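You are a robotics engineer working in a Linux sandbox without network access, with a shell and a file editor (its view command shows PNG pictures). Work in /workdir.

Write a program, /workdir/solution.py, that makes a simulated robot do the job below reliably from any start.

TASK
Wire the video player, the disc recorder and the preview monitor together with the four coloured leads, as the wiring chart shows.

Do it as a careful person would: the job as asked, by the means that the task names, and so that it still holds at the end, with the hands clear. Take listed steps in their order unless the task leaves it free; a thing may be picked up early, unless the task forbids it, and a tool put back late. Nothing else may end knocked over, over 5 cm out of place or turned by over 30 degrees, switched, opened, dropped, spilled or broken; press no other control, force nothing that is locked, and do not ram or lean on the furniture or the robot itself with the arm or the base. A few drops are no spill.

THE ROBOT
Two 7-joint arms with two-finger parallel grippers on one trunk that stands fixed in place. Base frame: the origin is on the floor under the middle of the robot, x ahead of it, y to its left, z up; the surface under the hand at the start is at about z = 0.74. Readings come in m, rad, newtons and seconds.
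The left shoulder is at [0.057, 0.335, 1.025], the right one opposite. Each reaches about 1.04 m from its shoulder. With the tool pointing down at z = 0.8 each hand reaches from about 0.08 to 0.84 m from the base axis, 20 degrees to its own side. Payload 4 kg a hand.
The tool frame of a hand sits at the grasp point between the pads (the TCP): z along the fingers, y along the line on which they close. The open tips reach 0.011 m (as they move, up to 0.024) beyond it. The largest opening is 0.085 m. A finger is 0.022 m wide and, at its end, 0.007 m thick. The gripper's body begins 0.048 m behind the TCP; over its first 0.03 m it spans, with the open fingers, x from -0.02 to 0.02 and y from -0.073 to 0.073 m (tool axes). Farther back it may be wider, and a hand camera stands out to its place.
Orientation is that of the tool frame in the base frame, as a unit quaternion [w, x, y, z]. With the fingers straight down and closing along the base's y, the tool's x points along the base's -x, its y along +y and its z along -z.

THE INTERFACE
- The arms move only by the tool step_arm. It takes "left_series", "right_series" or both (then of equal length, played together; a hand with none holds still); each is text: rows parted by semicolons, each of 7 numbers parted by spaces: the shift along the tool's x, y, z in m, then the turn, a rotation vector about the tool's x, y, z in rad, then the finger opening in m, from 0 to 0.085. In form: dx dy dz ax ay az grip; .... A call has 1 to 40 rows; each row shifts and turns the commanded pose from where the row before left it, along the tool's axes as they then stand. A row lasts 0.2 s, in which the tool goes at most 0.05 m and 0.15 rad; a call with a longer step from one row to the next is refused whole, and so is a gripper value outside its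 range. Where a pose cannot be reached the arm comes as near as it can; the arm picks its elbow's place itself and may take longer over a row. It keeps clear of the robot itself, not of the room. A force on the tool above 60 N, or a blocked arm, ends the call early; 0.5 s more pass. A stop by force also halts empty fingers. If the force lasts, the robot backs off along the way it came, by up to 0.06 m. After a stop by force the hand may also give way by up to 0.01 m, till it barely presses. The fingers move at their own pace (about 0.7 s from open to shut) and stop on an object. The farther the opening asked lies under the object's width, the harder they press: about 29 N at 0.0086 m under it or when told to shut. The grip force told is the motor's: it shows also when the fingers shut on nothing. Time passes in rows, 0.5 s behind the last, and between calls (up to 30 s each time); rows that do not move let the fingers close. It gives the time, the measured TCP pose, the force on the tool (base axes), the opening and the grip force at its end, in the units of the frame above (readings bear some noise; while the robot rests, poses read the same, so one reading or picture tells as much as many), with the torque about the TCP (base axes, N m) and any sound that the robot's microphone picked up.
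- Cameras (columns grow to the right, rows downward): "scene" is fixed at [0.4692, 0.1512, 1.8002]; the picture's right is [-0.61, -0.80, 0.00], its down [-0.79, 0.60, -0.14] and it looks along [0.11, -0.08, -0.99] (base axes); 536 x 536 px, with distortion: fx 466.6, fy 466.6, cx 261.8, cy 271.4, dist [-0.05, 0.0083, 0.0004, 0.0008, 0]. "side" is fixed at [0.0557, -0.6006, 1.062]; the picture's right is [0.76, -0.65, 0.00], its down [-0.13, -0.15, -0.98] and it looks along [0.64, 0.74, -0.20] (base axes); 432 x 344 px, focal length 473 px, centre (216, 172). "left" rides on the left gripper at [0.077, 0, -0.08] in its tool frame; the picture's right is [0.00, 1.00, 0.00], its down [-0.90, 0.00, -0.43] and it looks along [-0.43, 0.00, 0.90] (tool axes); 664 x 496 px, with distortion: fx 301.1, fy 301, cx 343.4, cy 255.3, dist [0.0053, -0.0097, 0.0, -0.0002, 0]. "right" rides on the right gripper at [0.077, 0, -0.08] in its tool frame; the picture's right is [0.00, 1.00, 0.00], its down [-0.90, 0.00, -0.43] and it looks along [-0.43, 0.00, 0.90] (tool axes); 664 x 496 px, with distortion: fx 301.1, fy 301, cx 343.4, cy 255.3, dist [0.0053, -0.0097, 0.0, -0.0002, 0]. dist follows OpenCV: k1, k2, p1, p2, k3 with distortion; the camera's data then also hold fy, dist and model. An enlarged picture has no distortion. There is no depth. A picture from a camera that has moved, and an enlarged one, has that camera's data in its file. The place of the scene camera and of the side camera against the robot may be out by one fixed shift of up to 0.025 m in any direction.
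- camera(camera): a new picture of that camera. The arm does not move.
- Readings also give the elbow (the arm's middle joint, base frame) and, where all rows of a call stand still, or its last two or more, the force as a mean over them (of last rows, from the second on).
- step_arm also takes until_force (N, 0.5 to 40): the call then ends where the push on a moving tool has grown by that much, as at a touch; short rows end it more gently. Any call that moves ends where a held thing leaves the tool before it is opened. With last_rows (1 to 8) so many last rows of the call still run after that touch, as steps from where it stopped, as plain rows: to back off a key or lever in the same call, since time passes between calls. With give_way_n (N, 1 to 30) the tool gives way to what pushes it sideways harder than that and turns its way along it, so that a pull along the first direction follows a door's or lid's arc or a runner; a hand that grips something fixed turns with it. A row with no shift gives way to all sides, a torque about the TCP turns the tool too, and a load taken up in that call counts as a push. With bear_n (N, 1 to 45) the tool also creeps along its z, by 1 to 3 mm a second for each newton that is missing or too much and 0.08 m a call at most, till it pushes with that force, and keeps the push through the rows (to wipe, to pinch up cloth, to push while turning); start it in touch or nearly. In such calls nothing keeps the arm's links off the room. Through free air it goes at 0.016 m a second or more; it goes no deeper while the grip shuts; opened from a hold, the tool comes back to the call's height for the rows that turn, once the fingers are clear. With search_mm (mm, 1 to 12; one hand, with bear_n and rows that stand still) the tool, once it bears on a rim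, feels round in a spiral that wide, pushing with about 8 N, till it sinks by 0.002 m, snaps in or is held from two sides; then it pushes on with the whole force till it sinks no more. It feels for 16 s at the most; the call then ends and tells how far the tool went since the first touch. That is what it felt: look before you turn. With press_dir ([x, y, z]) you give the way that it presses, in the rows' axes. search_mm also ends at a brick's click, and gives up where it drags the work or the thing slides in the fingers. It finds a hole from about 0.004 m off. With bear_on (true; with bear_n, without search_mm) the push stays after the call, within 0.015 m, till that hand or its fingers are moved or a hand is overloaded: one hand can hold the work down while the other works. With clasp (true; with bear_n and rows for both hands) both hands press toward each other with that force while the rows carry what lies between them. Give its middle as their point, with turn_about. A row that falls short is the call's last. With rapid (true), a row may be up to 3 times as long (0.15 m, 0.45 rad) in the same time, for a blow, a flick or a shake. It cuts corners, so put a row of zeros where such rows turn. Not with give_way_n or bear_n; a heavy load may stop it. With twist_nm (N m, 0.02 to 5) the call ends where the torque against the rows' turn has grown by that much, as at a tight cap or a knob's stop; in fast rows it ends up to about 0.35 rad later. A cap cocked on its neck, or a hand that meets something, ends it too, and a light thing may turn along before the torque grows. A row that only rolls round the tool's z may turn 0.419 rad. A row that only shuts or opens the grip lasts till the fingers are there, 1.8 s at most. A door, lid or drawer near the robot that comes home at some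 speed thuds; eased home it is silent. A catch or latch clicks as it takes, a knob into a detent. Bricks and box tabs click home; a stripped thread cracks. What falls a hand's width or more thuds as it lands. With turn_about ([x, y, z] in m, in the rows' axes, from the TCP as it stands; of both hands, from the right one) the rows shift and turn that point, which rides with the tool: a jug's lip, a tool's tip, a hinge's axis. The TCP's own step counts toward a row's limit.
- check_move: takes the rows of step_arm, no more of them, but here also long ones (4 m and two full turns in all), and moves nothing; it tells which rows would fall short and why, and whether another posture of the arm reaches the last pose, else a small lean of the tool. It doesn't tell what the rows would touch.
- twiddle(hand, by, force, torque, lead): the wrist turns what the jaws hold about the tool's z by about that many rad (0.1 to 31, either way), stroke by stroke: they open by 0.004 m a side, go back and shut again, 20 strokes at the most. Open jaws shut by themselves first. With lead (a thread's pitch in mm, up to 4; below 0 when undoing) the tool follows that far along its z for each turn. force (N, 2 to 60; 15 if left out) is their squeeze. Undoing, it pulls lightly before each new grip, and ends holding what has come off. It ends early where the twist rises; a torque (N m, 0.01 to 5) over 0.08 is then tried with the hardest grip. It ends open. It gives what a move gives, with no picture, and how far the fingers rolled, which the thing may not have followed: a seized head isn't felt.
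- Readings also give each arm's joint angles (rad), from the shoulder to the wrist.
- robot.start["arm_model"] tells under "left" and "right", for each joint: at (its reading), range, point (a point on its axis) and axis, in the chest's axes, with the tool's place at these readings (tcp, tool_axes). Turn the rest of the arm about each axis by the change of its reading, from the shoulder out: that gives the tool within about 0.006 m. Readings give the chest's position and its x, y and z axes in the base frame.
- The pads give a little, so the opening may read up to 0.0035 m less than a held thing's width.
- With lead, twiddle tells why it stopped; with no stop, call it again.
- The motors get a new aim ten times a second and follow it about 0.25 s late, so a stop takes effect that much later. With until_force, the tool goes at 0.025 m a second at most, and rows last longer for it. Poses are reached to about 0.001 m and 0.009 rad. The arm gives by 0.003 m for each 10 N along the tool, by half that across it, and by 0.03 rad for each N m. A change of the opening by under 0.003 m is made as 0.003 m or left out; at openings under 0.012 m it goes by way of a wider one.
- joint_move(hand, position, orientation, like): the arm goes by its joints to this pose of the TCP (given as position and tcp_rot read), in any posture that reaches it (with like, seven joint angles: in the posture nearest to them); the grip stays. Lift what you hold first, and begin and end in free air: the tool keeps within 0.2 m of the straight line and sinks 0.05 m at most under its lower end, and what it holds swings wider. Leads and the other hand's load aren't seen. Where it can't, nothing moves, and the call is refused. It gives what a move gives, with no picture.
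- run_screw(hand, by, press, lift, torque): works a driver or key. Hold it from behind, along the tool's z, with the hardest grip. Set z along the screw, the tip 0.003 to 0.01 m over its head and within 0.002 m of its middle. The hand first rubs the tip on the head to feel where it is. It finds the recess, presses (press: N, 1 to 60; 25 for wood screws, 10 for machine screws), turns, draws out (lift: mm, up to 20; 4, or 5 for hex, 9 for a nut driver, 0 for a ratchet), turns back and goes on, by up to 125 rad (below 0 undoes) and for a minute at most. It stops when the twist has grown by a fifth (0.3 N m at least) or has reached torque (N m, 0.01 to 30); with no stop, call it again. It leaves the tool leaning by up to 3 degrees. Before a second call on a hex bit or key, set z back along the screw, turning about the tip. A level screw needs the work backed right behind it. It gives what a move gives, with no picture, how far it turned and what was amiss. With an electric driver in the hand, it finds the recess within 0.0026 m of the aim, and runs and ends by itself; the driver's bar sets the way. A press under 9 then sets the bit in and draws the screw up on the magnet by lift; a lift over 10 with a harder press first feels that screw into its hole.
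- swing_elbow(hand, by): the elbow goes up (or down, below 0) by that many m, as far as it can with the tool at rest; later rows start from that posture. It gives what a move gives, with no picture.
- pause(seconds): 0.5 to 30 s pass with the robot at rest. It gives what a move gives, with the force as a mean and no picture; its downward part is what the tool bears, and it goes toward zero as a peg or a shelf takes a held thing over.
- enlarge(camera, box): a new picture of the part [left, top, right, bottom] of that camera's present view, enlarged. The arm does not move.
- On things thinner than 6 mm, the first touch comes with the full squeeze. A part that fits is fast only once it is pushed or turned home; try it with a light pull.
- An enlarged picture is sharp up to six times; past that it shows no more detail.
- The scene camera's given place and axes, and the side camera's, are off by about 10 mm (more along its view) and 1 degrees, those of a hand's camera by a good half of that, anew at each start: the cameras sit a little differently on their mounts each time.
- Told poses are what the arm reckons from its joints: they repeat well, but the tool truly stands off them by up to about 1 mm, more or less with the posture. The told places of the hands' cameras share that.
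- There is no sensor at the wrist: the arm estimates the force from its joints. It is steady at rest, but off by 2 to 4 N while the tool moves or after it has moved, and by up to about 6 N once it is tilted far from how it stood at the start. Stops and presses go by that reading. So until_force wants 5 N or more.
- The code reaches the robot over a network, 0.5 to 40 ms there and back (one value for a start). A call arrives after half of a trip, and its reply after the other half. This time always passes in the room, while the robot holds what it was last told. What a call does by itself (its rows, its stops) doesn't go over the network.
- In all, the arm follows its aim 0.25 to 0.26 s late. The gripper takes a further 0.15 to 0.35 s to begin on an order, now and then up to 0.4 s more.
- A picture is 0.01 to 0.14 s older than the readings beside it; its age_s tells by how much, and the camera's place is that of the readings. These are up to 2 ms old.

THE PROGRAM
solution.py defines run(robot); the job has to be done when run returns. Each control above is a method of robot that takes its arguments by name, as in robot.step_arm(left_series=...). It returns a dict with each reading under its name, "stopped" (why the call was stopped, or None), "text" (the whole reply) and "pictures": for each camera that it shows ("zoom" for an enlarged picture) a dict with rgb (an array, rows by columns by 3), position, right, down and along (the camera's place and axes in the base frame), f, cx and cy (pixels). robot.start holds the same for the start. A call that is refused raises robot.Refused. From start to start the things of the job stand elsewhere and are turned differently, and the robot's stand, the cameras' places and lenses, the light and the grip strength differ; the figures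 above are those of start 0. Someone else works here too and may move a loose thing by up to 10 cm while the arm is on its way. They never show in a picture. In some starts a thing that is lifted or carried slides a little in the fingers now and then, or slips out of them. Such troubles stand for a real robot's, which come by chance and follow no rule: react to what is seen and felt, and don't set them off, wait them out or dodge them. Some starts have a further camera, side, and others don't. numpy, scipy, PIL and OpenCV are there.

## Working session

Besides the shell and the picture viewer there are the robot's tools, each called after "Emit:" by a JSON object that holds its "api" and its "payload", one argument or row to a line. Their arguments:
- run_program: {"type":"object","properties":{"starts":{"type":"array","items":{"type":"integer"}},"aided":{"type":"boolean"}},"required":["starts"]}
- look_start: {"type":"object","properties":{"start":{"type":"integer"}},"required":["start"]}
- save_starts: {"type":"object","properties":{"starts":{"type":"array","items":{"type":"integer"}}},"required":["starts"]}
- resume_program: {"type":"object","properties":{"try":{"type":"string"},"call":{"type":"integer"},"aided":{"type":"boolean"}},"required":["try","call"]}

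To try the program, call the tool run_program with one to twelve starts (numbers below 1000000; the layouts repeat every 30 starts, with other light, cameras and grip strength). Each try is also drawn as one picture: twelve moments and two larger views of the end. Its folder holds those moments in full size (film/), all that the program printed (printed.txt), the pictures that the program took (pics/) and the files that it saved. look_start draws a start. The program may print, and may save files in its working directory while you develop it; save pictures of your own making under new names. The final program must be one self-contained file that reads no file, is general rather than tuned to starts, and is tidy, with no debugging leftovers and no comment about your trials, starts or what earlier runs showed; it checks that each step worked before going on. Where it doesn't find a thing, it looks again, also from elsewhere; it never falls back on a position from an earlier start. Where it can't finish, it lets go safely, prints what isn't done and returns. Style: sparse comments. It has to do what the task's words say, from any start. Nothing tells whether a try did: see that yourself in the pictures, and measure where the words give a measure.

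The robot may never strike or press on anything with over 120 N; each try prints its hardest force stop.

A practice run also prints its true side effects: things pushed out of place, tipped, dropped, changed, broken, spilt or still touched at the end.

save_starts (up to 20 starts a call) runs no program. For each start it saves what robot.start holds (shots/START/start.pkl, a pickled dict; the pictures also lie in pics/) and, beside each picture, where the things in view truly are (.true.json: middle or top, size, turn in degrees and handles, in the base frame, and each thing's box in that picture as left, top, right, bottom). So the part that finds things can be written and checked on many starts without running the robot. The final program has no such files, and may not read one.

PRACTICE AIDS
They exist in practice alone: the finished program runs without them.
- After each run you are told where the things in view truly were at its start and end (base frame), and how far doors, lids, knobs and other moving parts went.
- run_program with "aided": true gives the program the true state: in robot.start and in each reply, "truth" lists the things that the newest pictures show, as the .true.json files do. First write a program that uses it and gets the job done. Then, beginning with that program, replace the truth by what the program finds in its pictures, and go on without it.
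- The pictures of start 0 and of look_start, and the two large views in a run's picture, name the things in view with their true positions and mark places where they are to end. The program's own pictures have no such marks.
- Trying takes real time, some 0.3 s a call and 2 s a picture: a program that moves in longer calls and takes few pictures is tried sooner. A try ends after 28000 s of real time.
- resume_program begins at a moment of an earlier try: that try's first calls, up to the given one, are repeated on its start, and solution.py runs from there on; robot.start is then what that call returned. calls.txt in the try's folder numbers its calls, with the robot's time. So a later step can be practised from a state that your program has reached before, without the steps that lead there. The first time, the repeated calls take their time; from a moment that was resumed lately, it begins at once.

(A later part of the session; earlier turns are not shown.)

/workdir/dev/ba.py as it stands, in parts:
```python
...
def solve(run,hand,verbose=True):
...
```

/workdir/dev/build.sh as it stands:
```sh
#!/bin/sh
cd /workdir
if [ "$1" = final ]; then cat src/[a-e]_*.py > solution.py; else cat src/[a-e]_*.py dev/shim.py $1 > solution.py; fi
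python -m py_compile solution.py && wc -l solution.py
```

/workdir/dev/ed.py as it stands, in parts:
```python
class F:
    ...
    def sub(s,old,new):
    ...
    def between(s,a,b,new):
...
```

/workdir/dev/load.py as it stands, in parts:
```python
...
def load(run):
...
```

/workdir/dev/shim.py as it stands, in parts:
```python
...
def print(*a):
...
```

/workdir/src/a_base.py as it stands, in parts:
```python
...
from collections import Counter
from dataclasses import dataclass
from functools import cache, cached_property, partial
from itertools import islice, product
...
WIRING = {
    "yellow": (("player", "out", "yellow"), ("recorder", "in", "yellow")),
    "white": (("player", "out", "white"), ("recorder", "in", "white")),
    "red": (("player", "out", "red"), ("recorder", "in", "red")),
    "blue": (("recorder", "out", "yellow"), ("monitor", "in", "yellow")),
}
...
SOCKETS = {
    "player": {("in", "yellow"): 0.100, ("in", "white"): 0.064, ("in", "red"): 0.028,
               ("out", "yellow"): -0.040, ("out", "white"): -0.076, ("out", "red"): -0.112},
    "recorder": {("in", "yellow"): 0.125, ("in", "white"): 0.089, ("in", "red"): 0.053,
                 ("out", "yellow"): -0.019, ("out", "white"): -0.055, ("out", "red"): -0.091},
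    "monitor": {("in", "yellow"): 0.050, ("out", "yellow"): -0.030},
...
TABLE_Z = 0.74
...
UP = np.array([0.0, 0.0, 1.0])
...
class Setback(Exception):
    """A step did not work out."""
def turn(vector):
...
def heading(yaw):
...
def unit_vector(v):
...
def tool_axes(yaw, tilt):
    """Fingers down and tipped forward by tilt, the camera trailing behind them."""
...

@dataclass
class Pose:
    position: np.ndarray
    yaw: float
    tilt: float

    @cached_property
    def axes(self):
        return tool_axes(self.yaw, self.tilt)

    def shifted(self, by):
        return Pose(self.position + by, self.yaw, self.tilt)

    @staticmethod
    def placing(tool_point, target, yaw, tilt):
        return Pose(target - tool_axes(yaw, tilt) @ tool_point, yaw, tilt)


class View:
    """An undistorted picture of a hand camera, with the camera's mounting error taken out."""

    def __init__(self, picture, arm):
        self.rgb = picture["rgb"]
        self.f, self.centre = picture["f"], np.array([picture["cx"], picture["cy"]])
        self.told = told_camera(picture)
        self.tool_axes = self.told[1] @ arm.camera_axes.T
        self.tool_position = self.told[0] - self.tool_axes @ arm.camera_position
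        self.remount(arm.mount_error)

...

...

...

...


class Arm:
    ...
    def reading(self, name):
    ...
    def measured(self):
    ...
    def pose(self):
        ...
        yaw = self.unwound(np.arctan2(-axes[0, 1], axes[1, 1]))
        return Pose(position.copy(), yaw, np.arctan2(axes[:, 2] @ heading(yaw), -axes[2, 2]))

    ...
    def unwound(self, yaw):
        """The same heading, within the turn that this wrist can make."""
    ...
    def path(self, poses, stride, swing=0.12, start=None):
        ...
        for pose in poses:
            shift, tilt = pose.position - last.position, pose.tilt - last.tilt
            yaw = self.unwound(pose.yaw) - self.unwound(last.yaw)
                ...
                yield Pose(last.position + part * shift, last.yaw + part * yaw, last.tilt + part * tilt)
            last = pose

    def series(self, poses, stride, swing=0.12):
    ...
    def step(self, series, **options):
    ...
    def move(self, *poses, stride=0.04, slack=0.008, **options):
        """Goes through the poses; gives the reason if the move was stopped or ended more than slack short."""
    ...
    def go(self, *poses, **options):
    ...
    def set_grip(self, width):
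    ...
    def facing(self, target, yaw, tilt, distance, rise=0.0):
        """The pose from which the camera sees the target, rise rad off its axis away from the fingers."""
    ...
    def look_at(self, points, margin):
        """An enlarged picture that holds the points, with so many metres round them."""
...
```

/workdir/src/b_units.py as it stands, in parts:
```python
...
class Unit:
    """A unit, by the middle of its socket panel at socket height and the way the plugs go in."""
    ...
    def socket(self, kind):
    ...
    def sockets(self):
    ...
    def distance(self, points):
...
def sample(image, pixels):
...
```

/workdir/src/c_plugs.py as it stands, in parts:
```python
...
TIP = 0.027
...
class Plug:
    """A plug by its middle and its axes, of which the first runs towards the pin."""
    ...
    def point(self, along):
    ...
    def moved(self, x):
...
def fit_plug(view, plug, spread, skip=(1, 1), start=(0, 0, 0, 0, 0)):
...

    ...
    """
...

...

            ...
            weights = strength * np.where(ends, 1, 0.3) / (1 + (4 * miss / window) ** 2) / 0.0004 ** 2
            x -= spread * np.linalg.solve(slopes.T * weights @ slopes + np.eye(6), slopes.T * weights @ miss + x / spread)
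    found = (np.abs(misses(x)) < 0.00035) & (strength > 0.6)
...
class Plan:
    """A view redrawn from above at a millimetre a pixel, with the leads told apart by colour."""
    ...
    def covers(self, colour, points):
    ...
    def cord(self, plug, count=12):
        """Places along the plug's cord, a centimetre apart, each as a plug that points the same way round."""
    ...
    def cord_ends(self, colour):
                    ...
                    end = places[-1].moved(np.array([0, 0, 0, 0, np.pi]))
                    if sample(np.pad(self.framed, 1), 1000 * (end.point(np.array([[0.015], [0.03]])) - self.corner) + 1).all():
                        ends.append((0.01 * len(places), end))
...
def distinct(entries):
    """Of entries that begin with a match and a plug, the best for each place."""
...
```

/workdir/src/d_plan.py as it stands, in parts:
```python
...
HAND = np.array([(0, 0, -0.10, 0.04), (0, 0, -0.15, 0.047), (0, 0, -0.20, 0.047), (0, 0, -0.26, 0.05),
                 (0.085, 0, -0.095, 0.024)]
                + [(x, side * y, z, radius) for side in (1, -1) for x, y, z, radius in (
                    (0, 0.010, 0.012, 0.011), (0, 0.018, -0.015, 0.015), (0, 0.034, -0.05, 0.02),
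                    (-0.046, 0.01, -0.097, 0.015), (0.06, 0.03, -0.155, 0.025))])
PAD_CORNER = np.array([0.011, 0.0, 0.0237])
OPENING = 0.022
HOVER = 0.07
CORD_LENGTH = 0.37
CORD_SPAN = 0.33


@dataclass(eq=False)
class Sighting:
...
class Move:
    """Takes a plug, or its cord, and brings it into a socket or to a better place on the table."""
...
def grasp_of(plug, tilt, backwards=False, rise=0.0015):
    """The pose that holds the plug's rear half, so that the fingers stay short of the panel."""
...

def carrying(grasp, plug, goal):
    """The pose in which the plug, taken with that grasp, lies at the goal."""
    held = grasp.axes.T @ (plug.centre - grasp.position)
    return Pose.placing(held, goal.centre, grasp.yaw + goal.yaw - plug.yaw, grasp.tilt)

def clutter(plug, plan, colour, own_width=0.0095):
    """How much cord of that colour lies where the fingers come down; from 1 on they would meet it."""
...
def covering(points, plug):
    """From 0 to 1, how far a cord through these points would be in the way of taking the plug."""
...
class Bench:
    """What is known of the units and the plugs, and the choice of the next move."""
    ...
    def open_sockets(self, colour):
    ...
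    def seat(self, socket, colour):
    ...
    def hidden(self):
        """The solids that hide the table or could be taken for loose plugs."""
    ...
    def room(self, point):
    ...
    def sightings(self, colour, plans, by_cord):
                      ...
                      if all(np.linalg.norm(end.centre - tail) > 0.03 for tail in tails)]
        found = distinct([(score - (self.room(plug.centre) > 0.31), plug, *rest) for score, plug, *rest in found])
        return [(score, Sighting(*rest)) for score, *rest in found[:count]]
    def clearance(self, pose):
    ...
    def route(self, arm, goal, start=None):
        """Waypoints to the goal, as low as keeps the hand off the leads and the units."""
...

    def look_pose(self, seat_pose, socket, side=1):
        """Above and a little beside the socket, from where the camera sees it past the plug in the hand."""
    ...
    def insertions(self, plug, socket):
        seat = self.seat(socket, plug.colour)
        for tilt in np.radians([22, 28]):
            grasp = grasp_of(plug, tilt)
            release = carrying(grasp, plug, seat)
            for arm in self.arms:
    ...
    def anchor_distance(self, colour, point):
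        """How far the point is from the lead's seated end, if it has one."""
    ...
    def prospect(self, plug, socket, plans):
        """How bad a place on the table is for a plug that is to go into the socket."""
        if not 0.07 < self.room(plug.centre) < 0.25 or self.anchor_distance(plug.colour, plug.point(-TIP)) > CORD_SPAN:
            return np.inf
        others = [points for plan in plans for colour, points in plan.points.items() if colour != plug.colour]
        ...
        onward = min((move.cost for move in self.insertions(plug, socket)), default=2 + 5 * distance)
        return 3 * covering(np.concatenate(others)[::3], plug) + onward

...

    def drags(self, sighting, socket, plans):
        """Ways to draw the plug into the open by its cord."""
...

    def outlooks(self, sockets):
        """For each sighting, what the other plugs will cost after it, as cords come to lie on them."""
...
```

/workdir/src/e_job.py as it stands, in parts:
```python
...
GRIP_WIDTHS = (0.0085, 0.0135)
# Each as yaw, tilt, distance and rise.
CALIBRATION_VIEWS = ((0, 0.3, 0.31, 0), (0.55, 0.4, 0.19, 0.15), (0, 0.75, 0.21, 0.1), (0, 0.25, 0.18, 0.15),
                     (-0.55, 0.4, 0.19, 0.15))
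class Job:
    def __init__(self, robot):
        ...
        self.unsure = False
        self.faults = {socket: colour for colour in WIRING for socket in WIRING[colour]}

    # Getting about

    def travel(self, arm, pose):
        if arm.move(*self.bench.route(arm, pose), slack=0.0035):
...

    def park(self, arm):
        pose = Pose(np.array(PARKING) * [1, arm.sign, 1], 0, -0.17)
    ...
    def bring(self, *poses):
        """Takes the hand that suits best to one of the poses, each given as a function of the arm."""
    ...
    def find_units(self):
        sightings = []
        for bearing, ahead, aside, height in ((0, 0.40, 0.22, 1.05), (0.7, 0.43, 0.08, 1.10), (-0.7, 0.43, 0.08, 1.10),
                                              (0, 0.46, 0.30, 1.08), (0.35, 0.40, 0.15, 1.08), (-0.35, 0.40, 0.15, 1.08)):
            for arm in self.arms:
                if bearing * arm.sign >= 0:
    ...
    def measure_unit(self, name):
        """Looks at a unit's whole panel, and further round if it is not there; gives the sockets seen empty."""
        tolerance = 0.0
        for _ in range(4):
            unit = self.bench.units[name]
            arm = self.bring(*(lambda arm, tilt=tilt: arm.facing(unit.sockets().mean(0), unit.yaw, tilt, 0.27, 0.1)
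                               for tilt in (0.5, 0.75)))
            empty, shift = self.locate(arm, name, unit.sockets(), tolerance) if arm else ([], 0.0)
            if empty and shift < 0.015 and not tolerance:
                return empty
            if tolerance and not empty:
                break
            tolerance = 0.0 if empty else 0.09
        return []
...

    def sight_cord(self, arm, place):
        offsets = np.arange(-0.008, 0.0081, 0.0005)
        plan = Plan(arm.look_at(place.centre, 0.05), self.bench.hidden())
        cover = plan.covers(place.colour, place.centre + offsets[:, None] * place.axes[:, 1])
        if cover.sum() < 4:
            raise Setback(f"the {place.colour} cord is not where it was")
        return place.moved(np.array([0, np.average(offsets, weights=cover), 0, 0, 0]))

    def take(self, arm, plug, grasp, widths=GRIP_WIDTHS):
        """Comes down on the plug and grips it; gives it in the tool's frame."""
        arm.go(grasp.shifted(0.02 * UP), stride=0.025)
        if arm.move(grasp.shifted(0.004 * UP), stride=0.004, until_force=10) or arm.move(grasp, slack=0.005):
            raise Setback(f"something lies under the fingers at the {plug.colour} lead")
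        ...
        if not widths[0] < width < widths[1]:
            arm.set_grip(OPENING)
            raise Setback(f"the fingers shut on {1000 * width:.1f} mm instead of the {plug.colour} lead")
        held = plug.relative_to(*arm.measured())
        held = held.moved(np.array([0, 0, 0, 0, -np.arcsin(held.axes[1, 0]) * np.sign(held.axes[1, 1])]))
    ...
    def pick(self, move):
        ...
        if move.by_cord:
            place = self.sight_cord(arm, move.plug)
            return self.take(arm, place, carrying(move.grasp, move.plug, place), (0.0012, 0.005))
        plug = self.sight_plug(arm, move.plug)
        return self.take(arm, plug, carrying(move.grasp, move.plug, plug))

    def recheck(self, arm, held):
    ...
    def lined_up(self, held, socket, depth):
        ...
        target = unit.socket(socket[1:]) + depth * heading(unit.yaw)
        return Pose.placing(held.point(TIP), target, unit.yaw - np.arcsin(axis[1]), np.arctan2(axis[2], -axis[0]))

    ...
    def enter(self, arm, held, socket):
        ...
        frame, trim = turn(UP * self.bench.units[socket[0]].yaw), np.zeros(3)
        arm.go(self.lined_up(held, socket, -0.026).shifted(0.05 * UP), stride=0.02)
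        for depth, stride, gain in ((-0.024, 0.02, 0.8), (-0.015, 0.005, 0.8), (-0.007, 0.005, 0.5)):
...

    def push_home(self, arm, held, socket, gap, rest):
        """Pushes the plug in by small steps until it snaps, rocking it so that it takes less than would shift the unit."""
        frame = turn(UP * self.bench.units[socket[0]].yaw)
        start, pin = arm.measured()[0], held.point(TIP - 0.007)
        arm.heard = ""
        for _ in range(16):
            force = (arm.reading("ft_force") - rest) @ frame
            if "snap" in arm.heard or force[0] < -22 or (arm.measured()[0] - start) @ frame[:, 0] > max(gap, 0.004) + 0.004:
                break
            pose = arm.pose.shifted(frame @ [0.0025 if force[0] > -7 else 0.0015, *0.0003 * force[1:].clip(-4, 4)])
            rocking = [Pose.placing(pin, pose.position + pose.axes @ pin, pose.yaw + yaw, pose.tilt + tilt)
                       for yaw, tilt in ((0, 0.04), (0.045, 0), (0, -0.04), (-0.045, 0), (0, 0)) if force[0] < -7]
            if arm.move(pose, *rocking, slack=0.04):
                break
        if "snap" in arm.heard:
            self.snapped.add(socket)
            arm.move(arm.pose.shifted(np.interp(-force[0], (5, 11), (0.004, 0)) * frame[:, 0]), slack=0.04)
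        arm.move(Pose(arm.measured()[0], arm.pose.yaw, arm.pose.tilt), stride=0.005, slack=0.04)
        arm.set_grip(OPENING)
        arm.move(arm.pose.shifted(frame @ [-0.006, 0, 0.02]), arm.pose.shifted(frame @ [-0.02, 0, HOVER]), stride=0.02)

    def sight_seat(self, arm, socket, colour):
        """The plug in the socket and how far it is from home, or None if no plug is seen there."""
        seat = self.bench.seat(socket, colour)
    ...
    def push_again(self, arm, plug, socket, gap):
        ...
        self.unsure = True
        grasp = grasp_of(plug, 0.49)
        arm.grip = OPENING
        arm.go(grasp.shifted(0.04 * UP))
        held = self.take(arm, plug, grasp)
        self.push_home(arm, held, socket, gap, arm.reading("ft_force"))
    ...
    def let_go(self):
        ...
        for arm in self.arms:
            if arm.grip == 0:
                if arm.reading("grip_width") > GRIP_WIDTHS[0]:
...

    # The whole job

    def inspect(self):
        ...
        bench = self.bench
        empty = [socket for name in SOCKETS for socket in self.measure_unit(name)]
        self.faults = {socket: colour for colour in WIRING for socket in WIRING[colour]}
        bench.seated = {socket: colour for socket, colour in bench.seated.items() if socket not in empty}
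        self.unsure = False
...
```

View /workdir/runs/028_start56/exp.png

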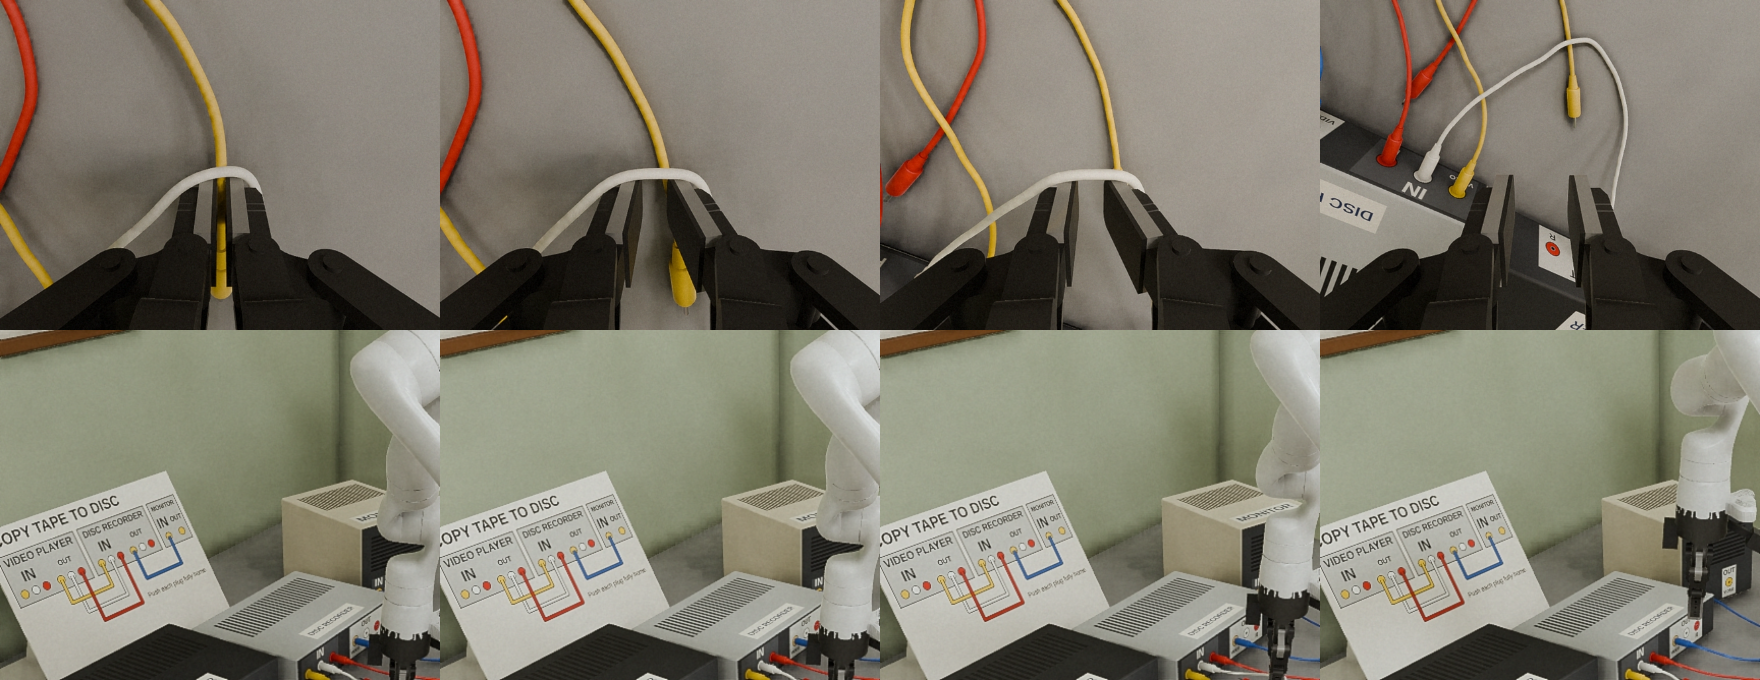

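```bash
cd /workdir; cat > dev/t_free.py <<'E'
import sys,re,glob; sys.path.insert(0,'/workdir/dev')
from t_mask import *
import pickle
rows=[]
for d in sorted(sum((glob.glob(f'runs/{p}_*') for p in sys.argv[1:]),[])):
    try: L=pickle.load(open(d+'/log.pkl','rb'))['views']
    except Exception: continue
    T=open(d+'/notes.txt').read().splitlines(); done=set()
    U=[v for v in L if v['tag']=='survey'][0]['units']; b=Bench([]); b.units={k:Unit(k,*u) for k,u in U.items()}; R=b.units['recorder']
    def near(call,c,side):
        for v in (L[::-1] if side<0 else L):
            if (v['call']-call)*side>0:
                t=[np.array(t['centre']) for t in v['truth'] or [] if t['name']==c+' phono plug']
                if len(t)==2 or side>0 and any(p[2]<0.77 for p in t): return t
    for i,l in enumerate(T):
        m=re.search(r"\[ *(\d+).*MOVE \w+ (\w+) \[ *(\S+) +(\S+) *\].*-> \('(\w+)', '(\w+)', '(\w+)'\)",l)
        if not m or m[2] in done: continue
        nxt=next((x for x in T[i+1:] if 'MOVE' in x or ' push ' in x),'')
        if ' push ' not in nxt: continue
        c=m[2]; done.add(c); p=np.array([float(m[3]),float(m[4]),0.746]); seat=b.seat((m[5],m[6],m[7]),c)
        A=near(int(m[1]),c,-1); B=near(int(re.search(r'\d+',nxt)[0])+1,c,1)
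        if not A or not B: continue
        o=max(A,key=lambda q:np.linalg.norm(q-p)); e=min(B,key=lambda q:q[2]); f=lambda q:((q-seat.centre)@turn(UP*R.yaw))[:2]
        rows.append((abs(f(o)[1]),-((o-R.origin)@heading(R.yaw)),-((e-R.origin)@heading(R.yaw)),abs(f(e)[1]),abs(f(p)[1]),e[2],d[5:]+c))
rows.sort(); print(len(rows))
for r in rows:
    if r[0]>0.24 or r[2]>0.22: print('lat %.2f back %.2f -> back %.2f lat %.2f (moved plug lat %.2f) z %.2f %s'%r)
E
python dev/t_free.py 014 015 020 024 025 026 027
```

```text
176
lat 0.10 back 0.27 -> back 0.26 lat 0.13 (moved plug lat 0.02) z 0.75 027_start34yellow
lat 0.24 back 0.15 -> back 0.15 lat 0.23 (moved plug lat 0.23) z 0.75 026_start20yellow
lat 0.25 back 0.09 -> back 0.10 lat 0.23 (moved plug lat 0.16) z 0.75 027_start55red
lat 0.25 back 0.06 -> back 0.08 lat 0.22 (moved plug lat 0.16) z 0.75 026_start21red
lat 0.25 back 0.16 -> back 0.15 lat 0.23 (moved plug lat 0.21) z 0.75 020_start1white
lat 0.25 back 0.08 -> back 0.10 lat 0.21 (moved plug lat 0.16) z 0.75 027_start54blue
lat 0.25 back 0.09 -> back 0.10 lat 0.23 (moved plug lat 0.17) z 0.75 027_start55blue
lat 0.25 back 0.05 -> back 0.08 lat 0.21 (moved plug lat 0.16) z 0.75 027_start57blue
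lat 0.25 back 0.09 -> back 0.11 lat 0.21 (moved plug lat 0.16) z 0.75 015_start0blue
lat 0.25 back 0.10 -> back 0.11 lat 0.23 (moved plug lat 0.17) z 0.75 027_start48blue
lat 0.25 back 0.10 -> back 0.11 lat 0.23 (moved plug lat 0.17) z 0.75 015_start18blue
lat 0.26 back 0.08 -> back 0.10 lat 0.22 (moved plug lat 0.17) z 0.75 027_start30blue
lat 0.26 back 0.18 -> back 0.18 lat 0.25 (moved plug lat 0.24) z 0.75 015_start4red
lat 0.26 back 0.12 -> back 0.11 lat 0.23 (moved plug lat 0.19) z 0.75 020_start6white
lat 0.26 back 0.11 -> back 0.10 lat 0.23 (moved plug lat 0.19) z 0.75 024_start6white
lat 0.26 back 0.16 -> back 0.15 lat 0.23 (moved plug lat 0.19) z 0.75 027_start54white
lat 0.26 back 0.12 -> back 0.08 lat 0.29 (moved plug lat 0.19) z 0.75 025_start14white
lat 0.26 back 0.21 -> back 0.20 lat 0.25 (moved plug lat 0.18) z 0.75 026_start16white
lat 0.26 back 0.24 -> back 0.37 lat 0.04 (moved plug lat 0.24) z 0.64 027_start57yellow
lat 0.27 back 0.08 -> back 0.11 lat 0.22 (moved plug lat 0.18) z 0.75 025_start14red
lat 0.27 back 0.15 -> back 0.16 lat 0.25 (moved plug lat 0.18) z 0.75 027_start58white
lat 0.27 back 0.17 -> back 0.17 lat 0.27 (moved plug lat 0.13) z 0.75 024_start3blue
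lat 0.27 back 0.10 -> back 0.10 lat 0.27 (moved plug lat 0.18) z 0.75 024_start5red
lat 0.27 back 0.10 -> back 0.10 lat 0.27 (moved plug lat 0.18) z 0.75 020_start5red
lat 0.27 back 0.10 -> back 0.11 lat 0.27 (moved plug lat 0.19) z 0.75 015_start5red
lat 0.27 back 0.05 -> back 0.09 lat 0.21 (moved plug lat 0.19) z 0.75 025_start9blue
lat 0.27 back 0.10 -> back 0.13 lat 0.22 (moved plug lat 0.19) z 0.75 015_start5white
lat 0.27 back 0.10 -> back 0.12 lat 0.23 (moved plug lat 0.20) z 0.75 020_start5white
lat 0.27 back 0.10 -> back 0.13 lat 0.23 (moved plug lat 0.20) z 0.75 024_start5white
lat 0.28 back 0.08 -> back 0.08 lat 0.28 (moved plug lat 0.02) z 0.75 015_start6white
lat 0.28 back 0.16 -> back 0.16 lat 0.27 (moved plug lat 0.22) z 0.75 027_start34red
lat 0.28 back 0.17 -> back 0.18 lat 0.25 (moved plug lat 0.19) z 0.75 025_start9white
lat 0.28 back 0.14 -> back 0.16 lat 0.24 (moved plug lat 0.20) z 0.75 027_start55white
lat 0.28 back 0.10 -> back 0.14 lat 0.22 (moved plug lat 0.20) z 0.75 026_start17red
lat 0.28 back 0.11 -> back 0.13 lat 0.25 (moved plug lat 0.03) z 0.75 025_start29white
lat 0.28 back 0.18 -> back 0.19 lat 0.24 (moved plug lat 0.19) z 0.75 027_start34white
lat 0.28 back 0.18 -> back 0.19 lat 0.24 (moved plug lat 0.19) z 0.75 015_start4white
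lat 0.28 back 0.06 -> back 0.10 lat 0.26 (moved plug lat 0.15) z 0.75 015_start1red
lat 0.28 back 0.05 -> back 0.09 lat 0.22 (moved plug lat 0.20) z 0.75 027_start56white
lat 0.28 back 0.06 -> back 0.12 lat 0.23 (moved plug lat 0.12) z 0.75 024_start1red
lat 0.29 back 0.18 -> back 0.17 lat 0.29 (moved plug lat 0.20) z 0.75 026_start22white
lat 0.29 back 0.15 -> back 0.16 lat 0.25 (moved plug lat 0.20) z 0.75 027_start30white
lat 0.29 back 0.11 -> back 0.14 lat 0.23 (moved plug lat 0.22) z 0.75 025_start9red
lat 0.29 back 0.15 -> back 0.17 lat 0.23 (moved plug lat 0.20) z 0.75 015_start0white
lat 0.29 back 0.13 -> back 0.15 lat 0.22 (moved plug lat 0.22) z 0.75 015_start2white
lat 0.29 back 0.06 -> back 0.08 lat 0.28 (moved plug lat 0.18) z 0.75 025_start10red
lat 0.29 back 0.13 -> back 0.15 lat 0.24 (moved plug lat 0.22) z 0.75 027_start32white
lat 0.29 back 0.11 -> back 0.11 lat 0.21 (moved plug lat 0.22) z 0.75 015_start1yellow
lat 0.30 back 0.12 -> back 0.14 lat 0.26 (moved plug lat 0.22) z 0.75 024_start1white
lat 0.30 back 0.09 -> back 0.11 lat 0.29 (moved plug lat 0.21) z 0.75 027_start43red
lat 0.30 back 0.21 -> back 0.21 lat 0.24 (moved plug lat 0.23) z 0.75 015_start0yellow
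lat 0.30 back 0.09 -> back 0.13 lat 0.24 (moved plug lat 0.21) z 0.75 014_start13red
lat 0.30 back 0.07 -> back 0.11 lat 0.23 (moved plug lat 0.21) z 0.75 027_start53white
lat 0.30 back 0.21 -> back 0.21 lat 0.25 (moved plug lat 0.23) z 0.75 027_start30yellow
lat 0.30 back 0.09 -> back 0.12 lat 0.23 (moved plug lat 0.22) z 0.75 027_start45white
lat 0.30 back 0.07 -> back 0.11 lat 0.28 (moved plug lat 0.21) z 0.75 027_start57red
lat 0.30 back 0.09 -> back 0.13 lat 0.22 (moved plug lat 0.23) z 0.75 014_start15white
lat 0.31 back 0.05 -> back 0.11 lat 0.22 (moved plug lat 0.23) z 0.75 025_start12red
lat 0.31 back 0.08 -> back 0.15 lat 0.21 (moved plug lat 0.23) z 0.75 020_start18red
lat 0.31 back 0.07 -> back 0.11 lat 0.23 (moved plug lat 0.22) z 0.75 024_start3white
lat 0.31 back 0.08 -> back 0.18 lat 0.20 (moved plug lat 0.23) z 0.75 015_start18red
lat 0.31 back 0.07 -> back 0.14 lat 0.18 (moved plug lat 0.22) z 0.75 015_start3white
lat 0.31 back 0.08 -> back 0.15 lat 0.23 (moved plug lat 0.23) z 0.75 027_start48red
lat 0.31 back 0.02 -> back 0.11 lat 0.18 (moved plug lat 0.23) z 0.75 015_start1blue
lat 0.31 back 0.02 -> back 0.09 lat 0.21 (moved plug lat 0.23) z 0.75 024_start1blue
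lat 0.31 back 0.05 -> back 0.08 lat 0.28 (moved plug lat 0.24) z 0.75 014_start15red
lat 0.31 back 0.02 -> back 0.09 lat 0.22 (moved plug lat 0.23) z 0.75 020_start1blue
lat 0.31 back 0.10 -> back 0.13 lat 0.24 (moved plug lat 0.26) z 0.75 025_start11white
lat 0.31 back 0.09 -> back 0.10 lat 0.29 (moved plug lat 0.23) z 0.75 015_start3red
lat 0.31 back 0.09 -> back 0.10 lat 0.29 (moved plug lat 0.23) z 0.75 024_start3red
lat 0.31 back 0.05 -> back 0.08 lat 0.27 (moved plug lat 0.23) z 0.75 027_start45red
lat 0.31 back 0.11 -> back 0.14 lat 0.29 (moved plug lat 0.22) z 0.75 024_start1yellow
lat 0.31 back 0.09 -> back 0.11 lat 0.29 (moved plug lat 0.22) z 0.75 026_start16red
lat 0.32 back 0.13 -> back 0.14 lat 0.29 (moved plug lat 0.22) z 0.75 025_start8yellow
lat 0.32 back 0.08 -> back 0.11 lat 0.31 (moved plug lat 0.23) z 0.75 025_start10yellow
lat 0.32 back 0.19 -> back 0.18 lat 0.27 (moved plug lat 0.28) z 0.75 020_start5yellow
lat 0.32 back 0.08 -> back 0.13 lat 0.22 (moved plug lat 0.24) z 0.75 027_start54red
lat 0.32 back 0.09 -> back 0.14 lat 0.23 (moved plug lat 0.23) z 0.75 027_start57white
lat 0.32 back 0.10 -> back 0.11 lat 0.32 (moved plug lat 0.01) z 0.75 015_start3blue
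lat 0.33 back 0.03 -> back 0.11 lat 0.23 (moved plug lat 0.25) z 0.75 025_start10white
lat 0.33 back 0.09 -> back 0.10 lat 0.27 (moved plug lat 0.25) z 0.75 025_start8red
lat 0.33 back 0.20 -> back 0.19 lat 0.29 (moved plug lat 0.22) z 0.75 024_start5yellow
lat 0.34 back 0.04 -> back 0.11 lat 0.24 (moved plug lat 0.25) z 0.75 025_start12white
lat 0.34 back 0.05 -> back 0.10 lat 0.31 (moved plug lat 0.25) z 0.75 026_start20red
lat 0.35 back 0.14 -> back 0.14 lat 0.34 (moved plug lat 0.31) z 0.75 015_start2blue
lat 0.35 back 0.04 -> back 0.12 lat 0.23 (moved plug lat 0.25) z 0.75 025_start8white
lat 0.40 back 0.08 -> back 0.13 lat 0.31 (moved plug lat 0.31) z 0.75 027_start32red
lat 0.40 back 0.08 -> back 0.13 lat 0.30 (moved plug lat 0.32) z 0.75 015_start2red
```

```bash
cd /workdir; ls dev; grep -l "prepare" dev/*.py; cat dev/t_mask.py | head -20; cat dev/mkresume.py 2>/dev/null | head -40
```

```text
ba.pkl
ba.py
base.py
build.sh
collect.py
ed.py
load.py
m.py
mont.py
n.sh
s.sh
scene_0.png
scene_1.png
scene_2.png
scene_3.png
scene_4.png
shape.py
shim.py
show.py
t_aim.py
t_cal.py
t_clear.py
t_col.py
t_fit.py
t_free.py
t_held.py
t_lay.py
t_mask.py
t_plan.py
t_prof.py
t_units.py
v.png
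v1.png
w.png
x_push.py
# t_mask.py scale run:call[:x,y] ...
import sys; sys.path.insert(0,'/workdir/dev')
from load import *; from mont import mont
N=src('a_base','b_units','c_plugs','d_plan'); globals().update({k:v for k,v in N.items() if not k.startswith('__')})
COL={'yellow':(255,220,0),'white':(255,255,255),'red':(255,0,0),'blue':(0,90,255)}
def bench_of(v):
    b=Bench([]); b.units={k:Unit(k,*u) for k,u in v.log['units'].items()}; b.seated=v.log['seated']; return b
def draw(plan,v):
    rows,cols=plan.seen.shape
    px=v.project(plan.place(np.dstack(np.meshgrid(range(cols),range(rows))))).astype(np.float32)
    raw=cv2.remap(v.rgb,px,None,cv2.INTER_LINEAR)
    im=np.zeros_like(raw); im[plan.seen]=60
    for c,m in plan.masks.items(): im[m>0]=COL[c]
    return raw,im
if __name__=='__main__':
    ims=[]
    for a in sys.argv[2:]:
        run,call,*pt=a.split(':'); L,V=load('runs/'+run); v=[v for v in V if v.log['call']==int(call)][0]
        plan=Plan(v,bench_of(v).hidden()); raw,im=draw(plan,v)
        for c in COL:
```

```bash
cd /workdir; rm -rf src_027; cp -r src src_027; cat > /tmp/e3.py <<'E'
import sys; sys.path.insert(0,'dev')
from ed import F
with F('src/a_base.py') as f:
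    f.sub('from dataclasses import dataclass\n','from dataclasses import dataclass, replace\n')
    f.between('@dataclass\nclass Pose:','class View:','''@dataclass
class Pose:
    """A pose of the tool; roll leans it to the right about its heading."""
    position: np.ndarray
    yaw: float
    tilt: float
    roll: float = 0.0

    @cached_property
    def axes(self):
        axes = tool_axes(self.yaw, self.tilt)
        return turn(self.roll * heading(self.yaw)) @ axes if self.roll else axes

    def shifted(self, by):
        return replace(self, position=self.position + by)

    def withdrawn(self, back, up):
        """Back along the heading, and up the way that the hand leans."""
        return self.shifted(up * turn(self.roll * heading(self.yaw)) @ UP - back * heading(self.yaw))

    @staticmethod
    def placing(tool_point, target, *angles):
        pose = Pose(target, *angles)
        return pose.shifted(-pose.axes @ tool_point)


''')
    f.sub('''        return Pose(position.copy(), yaw, np.arctan2(axes[:, 2] @ heading(yaw), -axes[2, 2]))''',
          '''        return Pose(position.copy(), yaw, np.arcsin(axes[:, 2] @ heading(yaw)), np.arcsin(axes[2, 1]))''')
    f.between('            shift, tilt = pose.position - last.position','            last = pose\n','''            shift, angles = pose.position - last.position, np.array([self.unwound(last.yaw), last.tilt, last.roll])
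            change = [self.unwound(pose.yaw), pose.tilt, pose.roll] - angles
            count = max(1, int(np.ceil(max(np.linalg.norm(shift) / stride, np.linalg.norm(change) / swing) - 1e-6)))
            for part in np.arange(1, count + 1) / count:
                yield Pose(last.position + part * shift, *angles + part * change)
''')
with F('src/c_plugs.py') as f:
    f.sub('''            x -= spread * np.linalg.solve(slopes.T * weights @ slopes + np.eye(6), slopes.T * weights @ miss + x / spread)''',
'''            weighted = slopes.T * weights
            x -= spread * np.linalg.solve(weighted @ slopes + np.eye(6), weighted @ miss + x / spread)''')
    f.sub('''                    if sample(np.pad(self.framed, 1), 1000 * (end.point(np.array([[0.015], [0.03]])) - self.corner) + 1).all():''',
'''                    beyond = 1000 * (end.point(np.array([[0.015], [0.03]])) - self.corner)
                    if sample(np.pad(self.framed, 1), beyond + 1).all():''')
with F('src/d_plan.py') as f:
    f.sub('''CORD_SPAN = 0.33
''','''CORD_SPAN = 0.33
# How far the table reaches in front of the units, at the least.
TABLE_ROOM = 0.31
''')
    f.sub('''        found = distinct([(score - (self.room(plug.centre) > 0.31), plug, *rest) for score, plug, *rest in found])''',
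          '''        found = distinct([(score - (self.room(plug.centre) > TABLE_ROOM), plug, *rest) for score, plug, *rest in found])''')
    f.sub('''    def look_pose(self, seat_pose''','''    def lean(self, socket):
        """How far to roll the hand about the plug's axis, so that it gets past a unit close beside the socket."""
        unit, gaps = self.units[socket[0]], {}
        for roll in (0, 0.2, -0.2, 0.35, -0.35, 0.5, -0.5):
            pose = Pose.placing(PAD_CORNER, unit.socket(socket[1:]), unit.yaw, 0.49, roll)
            way = [pose.withdrawn(back, up) for back, up in ((0.025, 0), (0.045, 0), (0.065, 0), (0.065, 0.03))]
            centres = np.array([step.position + HAND[:, :3] @ step.axes.T for step in way])
            gaps[roll] = min((other.distance(centres) - HAND[:, 3]).min()
                             for other in self.units.values() if other is not unit)
            if gaps[roll] > 0.01:
                break
        return max(gaps, key=gaps.get)

    def look_pose(self, seat_pose''')
    f.sub('''def carrying(grasp, plug, goal):''','''def carrying(grasp, plug, goal, roll=0.0):''')
    f.sub('''grasp.yaw + goal.yaw - plug.yaw, grasp.tilt)''','''grasp.yaw + goal.yaw - plug.yaw, grasp.tilt, roll)''')
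    f.sub('''        seat = self.seat(socket, plug.colour)
        for tilt in np.radians([22, 28]):
            grasp = grasp_of(plug, tilt)
            release = carrying(grasp, plug, seat)''','''        seat, roll = self.seat(socket, plug.colour), self.lean(socket)
        for tilt in np.radians([22, 28]):
            grasp = grasp_of(plug, tilt)
            release = carrying(grasp, plug, seat, roll)''')
    f.sub('''        if not 0.07 < self.room(plug.centre) < 0.25 or self.anchor_distance(plug.colour, plug.point(-TIP)) > CORD_SPAN:
''','''        room = self.room(plug.centre)
        if not 0.07 < room < 0.28 or self.anchor_distance(plug.colour, plug.point(-TIP)) > CORD_SPAN:
''')
    f.sub('''covering(np.concatenate(others)[::3], plug) + onward''','''covering(np.concatenate(others)[::3], plug) + 100 * max(0, room - 0.245) + onward''')
    f.between('    def drags(self','    def outlooks(','''    def snags(self, colour, start, end, plans):
        """A price for sweeping the fingers through other cords, high for those that are fast at both ends."""
        way, price = unit_vector(end - start), 0.0
        for other in WIRING.keys() - {colour}:
            offsets = np.concatenate([plan.points[other] for plan in plans]) - start
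            along, across = offsets @ way, offsets @ np.cross(UP, way)
            if ((along > 0.005) & (along < np.linalg.norm(end - start) + 0.012) & (np.abs(across) < 0.017)).sum() > 8:
                price += 1 if self.open_sockets(other) else 6
        return price

    def drags(self, sighting, socket, plans):
        """Ways to draw the plug into the open by its cord."""
        plug, plan, moves = sighting.plug, sighting.plan, []
        overhang = 0.08 * (self.room(plug.centre) > TABLE_ROOM)
        loose = len(self.open_sockets(plug.colour)) == 2
        for place in plan.cord(plug, 18)[1::2]:
            trail = np.linalg.norm(place.centre - plug.centre) + overhang
            cost = 3 * sum(clutter(place, plan, colour, 0.006) for colour in WIRING) + 5 * trail
            grasps = [(self.effort(arm, grasp, grasp.shifted(HOVER * UP)), arm, grasp) for arm in self.arms
                      for grasp in (grasp_of(place, 0.05, backwards, 0.0) for backwards in (False, True))]
            effort, arm, grasp = min(grasps, key=lambda option: option[0])
            if effort == np.inf or self.room(place.centre) > TABLE_ROOM:
                continue
            for length, bend in product((0.05, 0.09, 0.13, 0.18, 0.25), (0, 0.6, -0.6, 1.2, -1.2)):
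                end = place.centre - length * heading(place.yaw + bend)
                way = unit_vector(plug.centre - end)
                axes = turn(UP * np.arctan2(way[1], way[0]))
                release = carrying(grasp, place, Plug(plug.colour, end + 0.005 * UP, axes))
                if self.anchor_distance(plug.colour, end) < CORD_SPAN - trail and self.room(end) < 0.33:
                    outcome = self.prospect(Plug(plug.colour, end + trail * way, axes), socket, plans)
                    risk = self.snags(plug.colour, place.centre, end, plans) + 3 * max(0, length - 0.13)
                    risk += loose * np.interp(self.room(end), (0.22, 0.32), (0, 3))
                    total = cost + effort + outcome + risk + self.effort(arm, release)
                    moves.append(Move(total, arm, place, grasp, release, by_cord=True))
        return sorted(moves, key=lambda move: move.cost)[:6]

    def tangle(self, sighting, socket, sightings):
        """A price for what happens to the lead's other plug: crossed by the cord, looped in or drawn off the table."""
        plug = sighting.plug
        seats = {end: self.seat(end, plug.colour).centre for end in WIRING[plug.colour]}
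        outward = unit_vector(2 * seats[socket] - sum(seats.values()))
        for other in sightings:
            if other.plug.colour == plug.colour and other is not sighting:
                side = np.sign((plug.centre - other.plug.centre) @ outward)
                span = (seats[socket] - other.plug.centre) @ outward
                fall = np.interp(self.room(other.plug.centre), (0.19, 0.24), (0, 4)) * (abs(span) > 0.18)
                return fall + (side < 0) + np.interp(side * span, (0.03, 0.09), (1.2, 0.0))
        return 0.0

''')
with F('src/e_job.py') as f:
    f.sub('''        for bearing, ahead, aside, height in ((0, 0.40, 0.22, 1.05), (0.7, 0.43, 0.08, 1.10), (-0.7, 0.43, 0.08, 1.10),
                                              (0, 0.46, 0.30, 1.08), (0.35, 0.40, 0.15, 1.08), (-0.35, 0.40, 0.15, 1.08)):
''','''        for bearing, ahead, aside, height in SEARCH_VIEWS:
''')
    f.sub('''# Each as yaw, tilt, distance and rise.
''','''# Each as bearing, and the hand's place ahead, aside and up.
SEARCH_VIEWS = ((0, 0.40, 0.22, 1.05), (0.7, 0.43, 0.08, 1.10), (-0.7, 0.43, 0.08, 1.10),
                (0, 0.46, 0.30, 1.08), (0.35, 0.40, 0.15, 1.08), (-0.35, 0.40, 0.15, 1.08))
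# Each as yaw, tilt, distance and rise.
''')
    f.sub('''    def park(self, arm):''','''    def lift_off(self, arm):
        """Opens the fingers and rises; a cord that has caught on them is given slack, so that it drops."""
        arm.set_grip(OPENING)
        for _ in range(4):
            if not arm.move(arm.pose.shifted(max(0, TABLE_Z + 0.15 - arm.pose.position[2]) * UP), until_force=7):
                return
            slack = arm.pose.shifted(0.04 * heading(self.bench.units["recorder"].yaw) - 0.01 * UP)
            if self.bench.clearance(slack) > 0.005 and slack.position[2] > TABLE_Z + 0.04:
                arm.move(slack, until_force=7)

    def park(self, arm):''')
    f.between('''        tolerance = 0.0
        for _ in range(4):''','''            empty, shift =''','''        tolerance = 0.0
        for aside in (0, 0.25, -0.25, 0):
            middle, yaw = self.bench.units[name].sockets().mean(0), self.bench.units[name].yaw
            arm = self.bring(*(lambda arm, angles=angles: arm.facing(middle, *angles, 0.27, 0.1)
                               for angles in product((yaw + aside, yaw), (0.5, 0.75))))
''')
    f.sub('''self.locate(arm, name, unit.sockets(), tolerance) if arm else ([], 0.0)''','''self.locate(arm, name, self.bench.units[name].sockets(), tolerance) if arm else ([], 0.0)''')
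    f.sub('''            if tolerance and not empty:
                break
''','')
    f.between('    def sight_cord(','    def take(','''    def sight_cord(self, arm, place):
        """Sets the place on the nearest cord of its colour, as seen from above."""
        offsets = np.arange(-0.025, 0.0251, 0.0005)
        plan = Plan(arm.look_at(place.centre, 0.05), self.bench.hidden())
        hits = offsets[plan.covers(place.colour, place.centre + offsets[:, None] * place.axes[:, 1]) > 0.5]
        if len(hits) < 4:
            raise Setback(f"the {place.colour} cord is not where it was")
        aside = hits[np.abs(hits - hits[np.abs(hits).argmin()]) < 0.007].mean()
        return place.moved(np.array([0, aside, 0, 0, 0]))

''')
    f.sub('''            place = self.sight_cord(arm, move.plug)
''','''            place = self.sight_cord(arm, move.plug)
            if np.linalg.norm(place.centre - move.plug.centre) > 0.006:
                arm.go(carrying(move.grasp, move.plug, place).shifted(HOVER * UP))
                place = self.sight_cord(arm, place)
''')
    f.sub('''        return Pose.placing(held.point(TIP), target, unit.yaw - np.arcsin(axis[1]), np.arctan2(axis[2], -axis[0]))''',
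'''        angles = unit.yaw - np.arcsin(axis[1]), np.arctan2(axis[2], -axis[0]), self.bench.lean(socket)
        return Pose.placing(held.point(TIP), target, *angles)''')
    f.sub('''self.lined_up(held, socket, -0.026).shifted(0.05 * UP), stride=0.02)''','''self.lined_up(held, socket, -0.024).withdrawn(0.002, 0.05), stride=0.02)''')
    f.between('    def push_home(','    def sight_seat(','''    def push_home(self, arm, held, socket, gap, rest):
        """Pushes the plug in by small steps until it snaps. Rocked, it takes less force than would shift the unit."""
        frame = turn(UP * self.bench.units[socket[0]].yaw)
        start, pin = arm.measured()[0], held.point(TIP - 0.007)
        arm.heard = ""
        for _ in range(16):
            force, travel = (arm.reading("ft_force") - rest) @ frame, (arm.measured()[0] - start) @ frame[:, 0]
            if "snap" in arm.heard or force[0] < -22 or travel > max(gap, 0.004) + 0.004:
                break
            pose = arm.pose.shifted(frame @ [0.0025 if force[0] > -7 else 0.0015, *0.0003 * force[1:].clip(-4, 4)])
            pivot = pose.position + pose.axes @ pin
            rocking = [Pose.placing(pin, pivot, pose.yaw + yaw, pose.tilt + tilt, pose.roll)
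                       for yaw, tilt in ((0, 0.04), (0.045, 0), (0, -0.04), (-0.045, 0), (0, 0)) if force[0] < -7]
            if arm.move(pose, *rocking, slack=0.04):
                break
        if "snap" in arm.heard:
            self.snapped.add(socket)
            arm.move(arm.pose.shifted(np.interp(-force[0], (5, 11), (0.004, 0)) * frame[:, 0]), slack=0.04)
        arm.move(replace(arm.pose, position=arm.measured()[0]), stride=0.005, slack=0.04)
        arm.set_grip(OPENING)
        arm.move(arm.pose.withdrawn(0.006, 0.02), arm.pose.withdrawn(0.02, HOVER), stride=0.02)

''')
    f.sub('''        grasp = grasp_of(plug, 0.49)
        arm.grip = OPENING
        arm.go(grasp.shifted(0.04 * UP))
''','''        grasp = carrying(grasp_of(plug, 0.49), plug, plug, self.bench.lean(socket))
        arm.grip = OPENING
        arm.go(grasp.withdrawn(0, 0.05))
''')
    f.sub('''        arm.go(grasp.shifted(0.02 * UP), stride=0.025)
        if arm.move(grasp.shifted(0.004 * UP), stride''','''        arm.go(grasp.withdrawn(0, 0.02), stride=0.025)
        if arm.move(grasp.withdrawn(0, 0.004), stride''')
    f.sub('''        arm.set_grip(OPENING)
        arm.go(arm.pose.shifted(HOVER * UP))
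''','''        self.lift_off(arm)
''')
    f.between('''            if arm.grip == 0:''','''    # The whole job''','''            if arm.grip == 0 and arm.reading("grip_width") > GRIP_WIDTHS[0]:
                arm.move(*self.bench.route(arm, self.taken_at.shifted(0.02 * UP)), until_force=10)
                drop = arm.pose.position[2] - self.taken_at.position[2] - 0.004
                arm.move(arm.pose.shifted(-drop * UP), stride=0.005, until_force=8)
            if arm.grip == 0 or arm.pose.position[2] < TABLE_Z + 0.09:
                self.lift_off(arm)

''')
    f.sub('''        empty = [socket for name in SOCKETS for socket in self.measure_unit(name)]
        self.faults = {socket: colour for colour in WIRING for socket in WIRING[colour]}
''','''        self.faults = {socket: colour for colour in WIRING for socket in WIRING[colour]}
        empty = [socket for name in SOCKETS for socket in self.measure_unit(name)]
        if not {"player", "recorder"} <= {socket[0] for socket in empty}:
            raise Setback("the player or the recorder is not where it was")
''')
E
python /tmp/e3.py; dev/build.sh; awk 'length>120{print FILENAME": "FNR": "length}' src/*.py; cat dev/ed.py; head -30 dev/x_push.py
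```

```text
1555 solution.py
class F:
    def __init__(s,path): s.path='/workdir/'+path; s.s=open(s.path).read()
    def __enter__(s): return s
    def __exit__(s,t,*a):
        if t is None: open(s.path,'w').write(s.s)
    def sub(s,old,new):
        assert s.s.count(old)==1,(old,s.s.count(old)); s.s=s.s.replace(old,new)
    def between(s,a,b,new):
        i=s.s.index(a); j=s.s.index(b,i) if b else len(s.s); s.s=s.s[:i]+new+s.s[j:]
import numpy as np
from scipy.spatial.transform import Rotation as R
np.set_printoptions(suppress=True,precision=1,linewidth=200)
def run(robot):
    S='right'; st=dict(robot.start)
    def meas():
        w,x,y,z=st[S+'_tcp_rot']; return np.array(st[S+'_position']),R.from_quat([x,y,z,w]).as_matrix()
    p0,A=meas(); yaw=np.arctan2(-A[0,1],A[1,1]); F=R.from_rotvec([0,0,yaw]).as_matrix()
    def row(d=(0,0,0),rot=(0,0,0)): return ' '.join(f'{v:.6f}' for v in (*(A.T@F@np.array(d)*1e-3),*(A.T@F@np.radians(rot)),0))
    def go(*rows,**k):
        r=robot.step_arm(right_series='; '.join(rows),**k); st.update(r)
        print((meas()[0]-p0)@F*1e3,np.array(st[S+'_ft_force'])@F,[l for l in r['text'].splitlines() if l.startswith('heard')],r['stopped'] or '')
        return 'snap' in r['text']
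    print('yaw',np.degrees(yaw),np.array(st[S+'_ft_force'])@F)
    VARIANT
```

```bash
cd /workdir; cat > dev/mkresume.py <<'E'
# mkresume.py run call : builds a solution.py that goes on from that call with the state then known
import sys,pickle,os,numpy as np
L=pickle.load(open(f'/workdir/runs/{sys.argv[1]}/log.pkl','rb'))['views']; call=int(sys.argv[2])
v=[v for v in L if v['call']<=call][-1]; n=[v for v in L if v['call']>call][0]
M={s:[x for x in L if x['side']==s][-1]['mount'].tolist() for s in ('left','right')}
open('/workdir/dev/res.py','w').write(f'''
def _prepare(s):
    s.bench.units = {{k: Unit(k, np.array(o), y) for k, (o, y) in { {k:(u[0].tolist(),float(u[1])) for k,u in v['units'].items()} }.items()}}
    s.bench.seated = {n['seated']}; s.snapped = set(s.bench.seated)
    for a in s.arms: a.mount_error = np.array({M}[a.side]); a.grip = OPENING
Job.prepare = _prepare
_run0 = run
def run(robot):
    st = dict(robot.start); st['pictures'] = {{}}
    for side in ('left', 'right'):
        r = robot.camera(camera=side); pics = st['pictures']; st.update(r); pics.update(r['pictures']); st['pictures'] = pics
    st.update(robot.pause(seconds=0.5)); st['pictures'] = pics
    st.setdefault('chest position', [0, 0, 1.025])
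    st.setdefault('arm_model', {{side: dict(point=[0, [0.057, 0.335 * g, 0]]) for side, g in (('left', 1), ('right', -1))}})
    robot.start = st
    _run0(robot)
''')
os.system('/workdir/dev/build.sh dev/res.py')
E
python dev/mkresume.py 027_start57 384; python - <<'E'
import pickle,glob
s=pickle.load(open(glob.glob('/workdir/shots/*/start.pkl')[0],'rb')); print(s['chest position'], s['arm_model']['left']['point'][:2])
E
```

```text
1571 solution.py
[-0.0002, -0.0, 1.0248] [[0.06, 0.33, -0.1284], [0.0603, 0.3354, 0.0]]
```

Emit:
{"api": "resume_program", "payload": {
  "try": "027_start57",
  "call": 384,
  "aided": true
}}

```text
start 57: the program ran to its end; ended at 916 s after 357 calls; force stops 0; side effects: none; picture: runs/029_start57/film.png
truly, at the start (base frame, m): white phono lead middle [0.441, 0.195, 0.743]; white phono plug middle [0.564, 0.231, 0.746], turned -94.0 degrees; white phono plug middle [0.557, 0.141, 0.746], turned -94.0 degrees; yellow phono lead middle [0.371, -0.174, 0.743]; yellow phono plug middle [0.466, -0.088, 0.746], turned -68.0 degrees; yellow phono plug middle [0.5, -0.172, 0.746], turned -69.0 degrees; red phono lead middle [0.464, -0.206, 0.743]; red phono plug middle [0.57, -0.135, 0.746], turned -76.0 degrees; red phono plug middle [0.592, -0.223, 0.746], turned -77.0 degrees; blue phono lead middle [0.497, -0.434, 0.743]; blue phono plug middle [0.604, -0.363, 0.746], turned -77.0 degrees; blue phono plug middle [0.624, -0.451, 0.746], turned -77.0 degrees; preview monitor middle [0.798, -0.468, 0.83], turned -98.0 degrees; disc recorder middle [0.776, -0.175, 0.779], turned -88.0 degrees; video player middle [0.777, 0.195, 0.786], turned -90.0 degrees
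truly, at the end (base frame, m): white phono lead middle [0.541, 0.012, 0.758]; white phono plug middle [0.65, 0.118, 0.78], turned -90.0 degrees; white phono plug middle [0.651, -0.089, 0.78], turned -89.0 degrees; yellow phono lead middle [0.568, 0.042, 0.765]; yellow phono plug middle [0.65, -0.053, 0.78], turned -85.0 degrees; yellow phono plug middle [0.65, 0.154, 0.78], turned -90.0 degrees; red phono lead middle [0.542, -0.023, 0.759]; red phono plug middle [0.65, 0.082, 0.78], turned -90.0 degrees; red phono plug middle [0.652, -0.125, 0.78], turned -88.0 degrees; blue phono lead middle [0.553, -0.3, 0.759]; blue phono plug middle [0.654, -0.198, 0.78], turned -88.0 degrees; blue phono plug middle [0.673, -0.401, 0.779], turned -98.0 degrees; preview monitor middle [0.799, -0.468, 0.83], turned -98.0 degrees
All four leads are plugged in.
```

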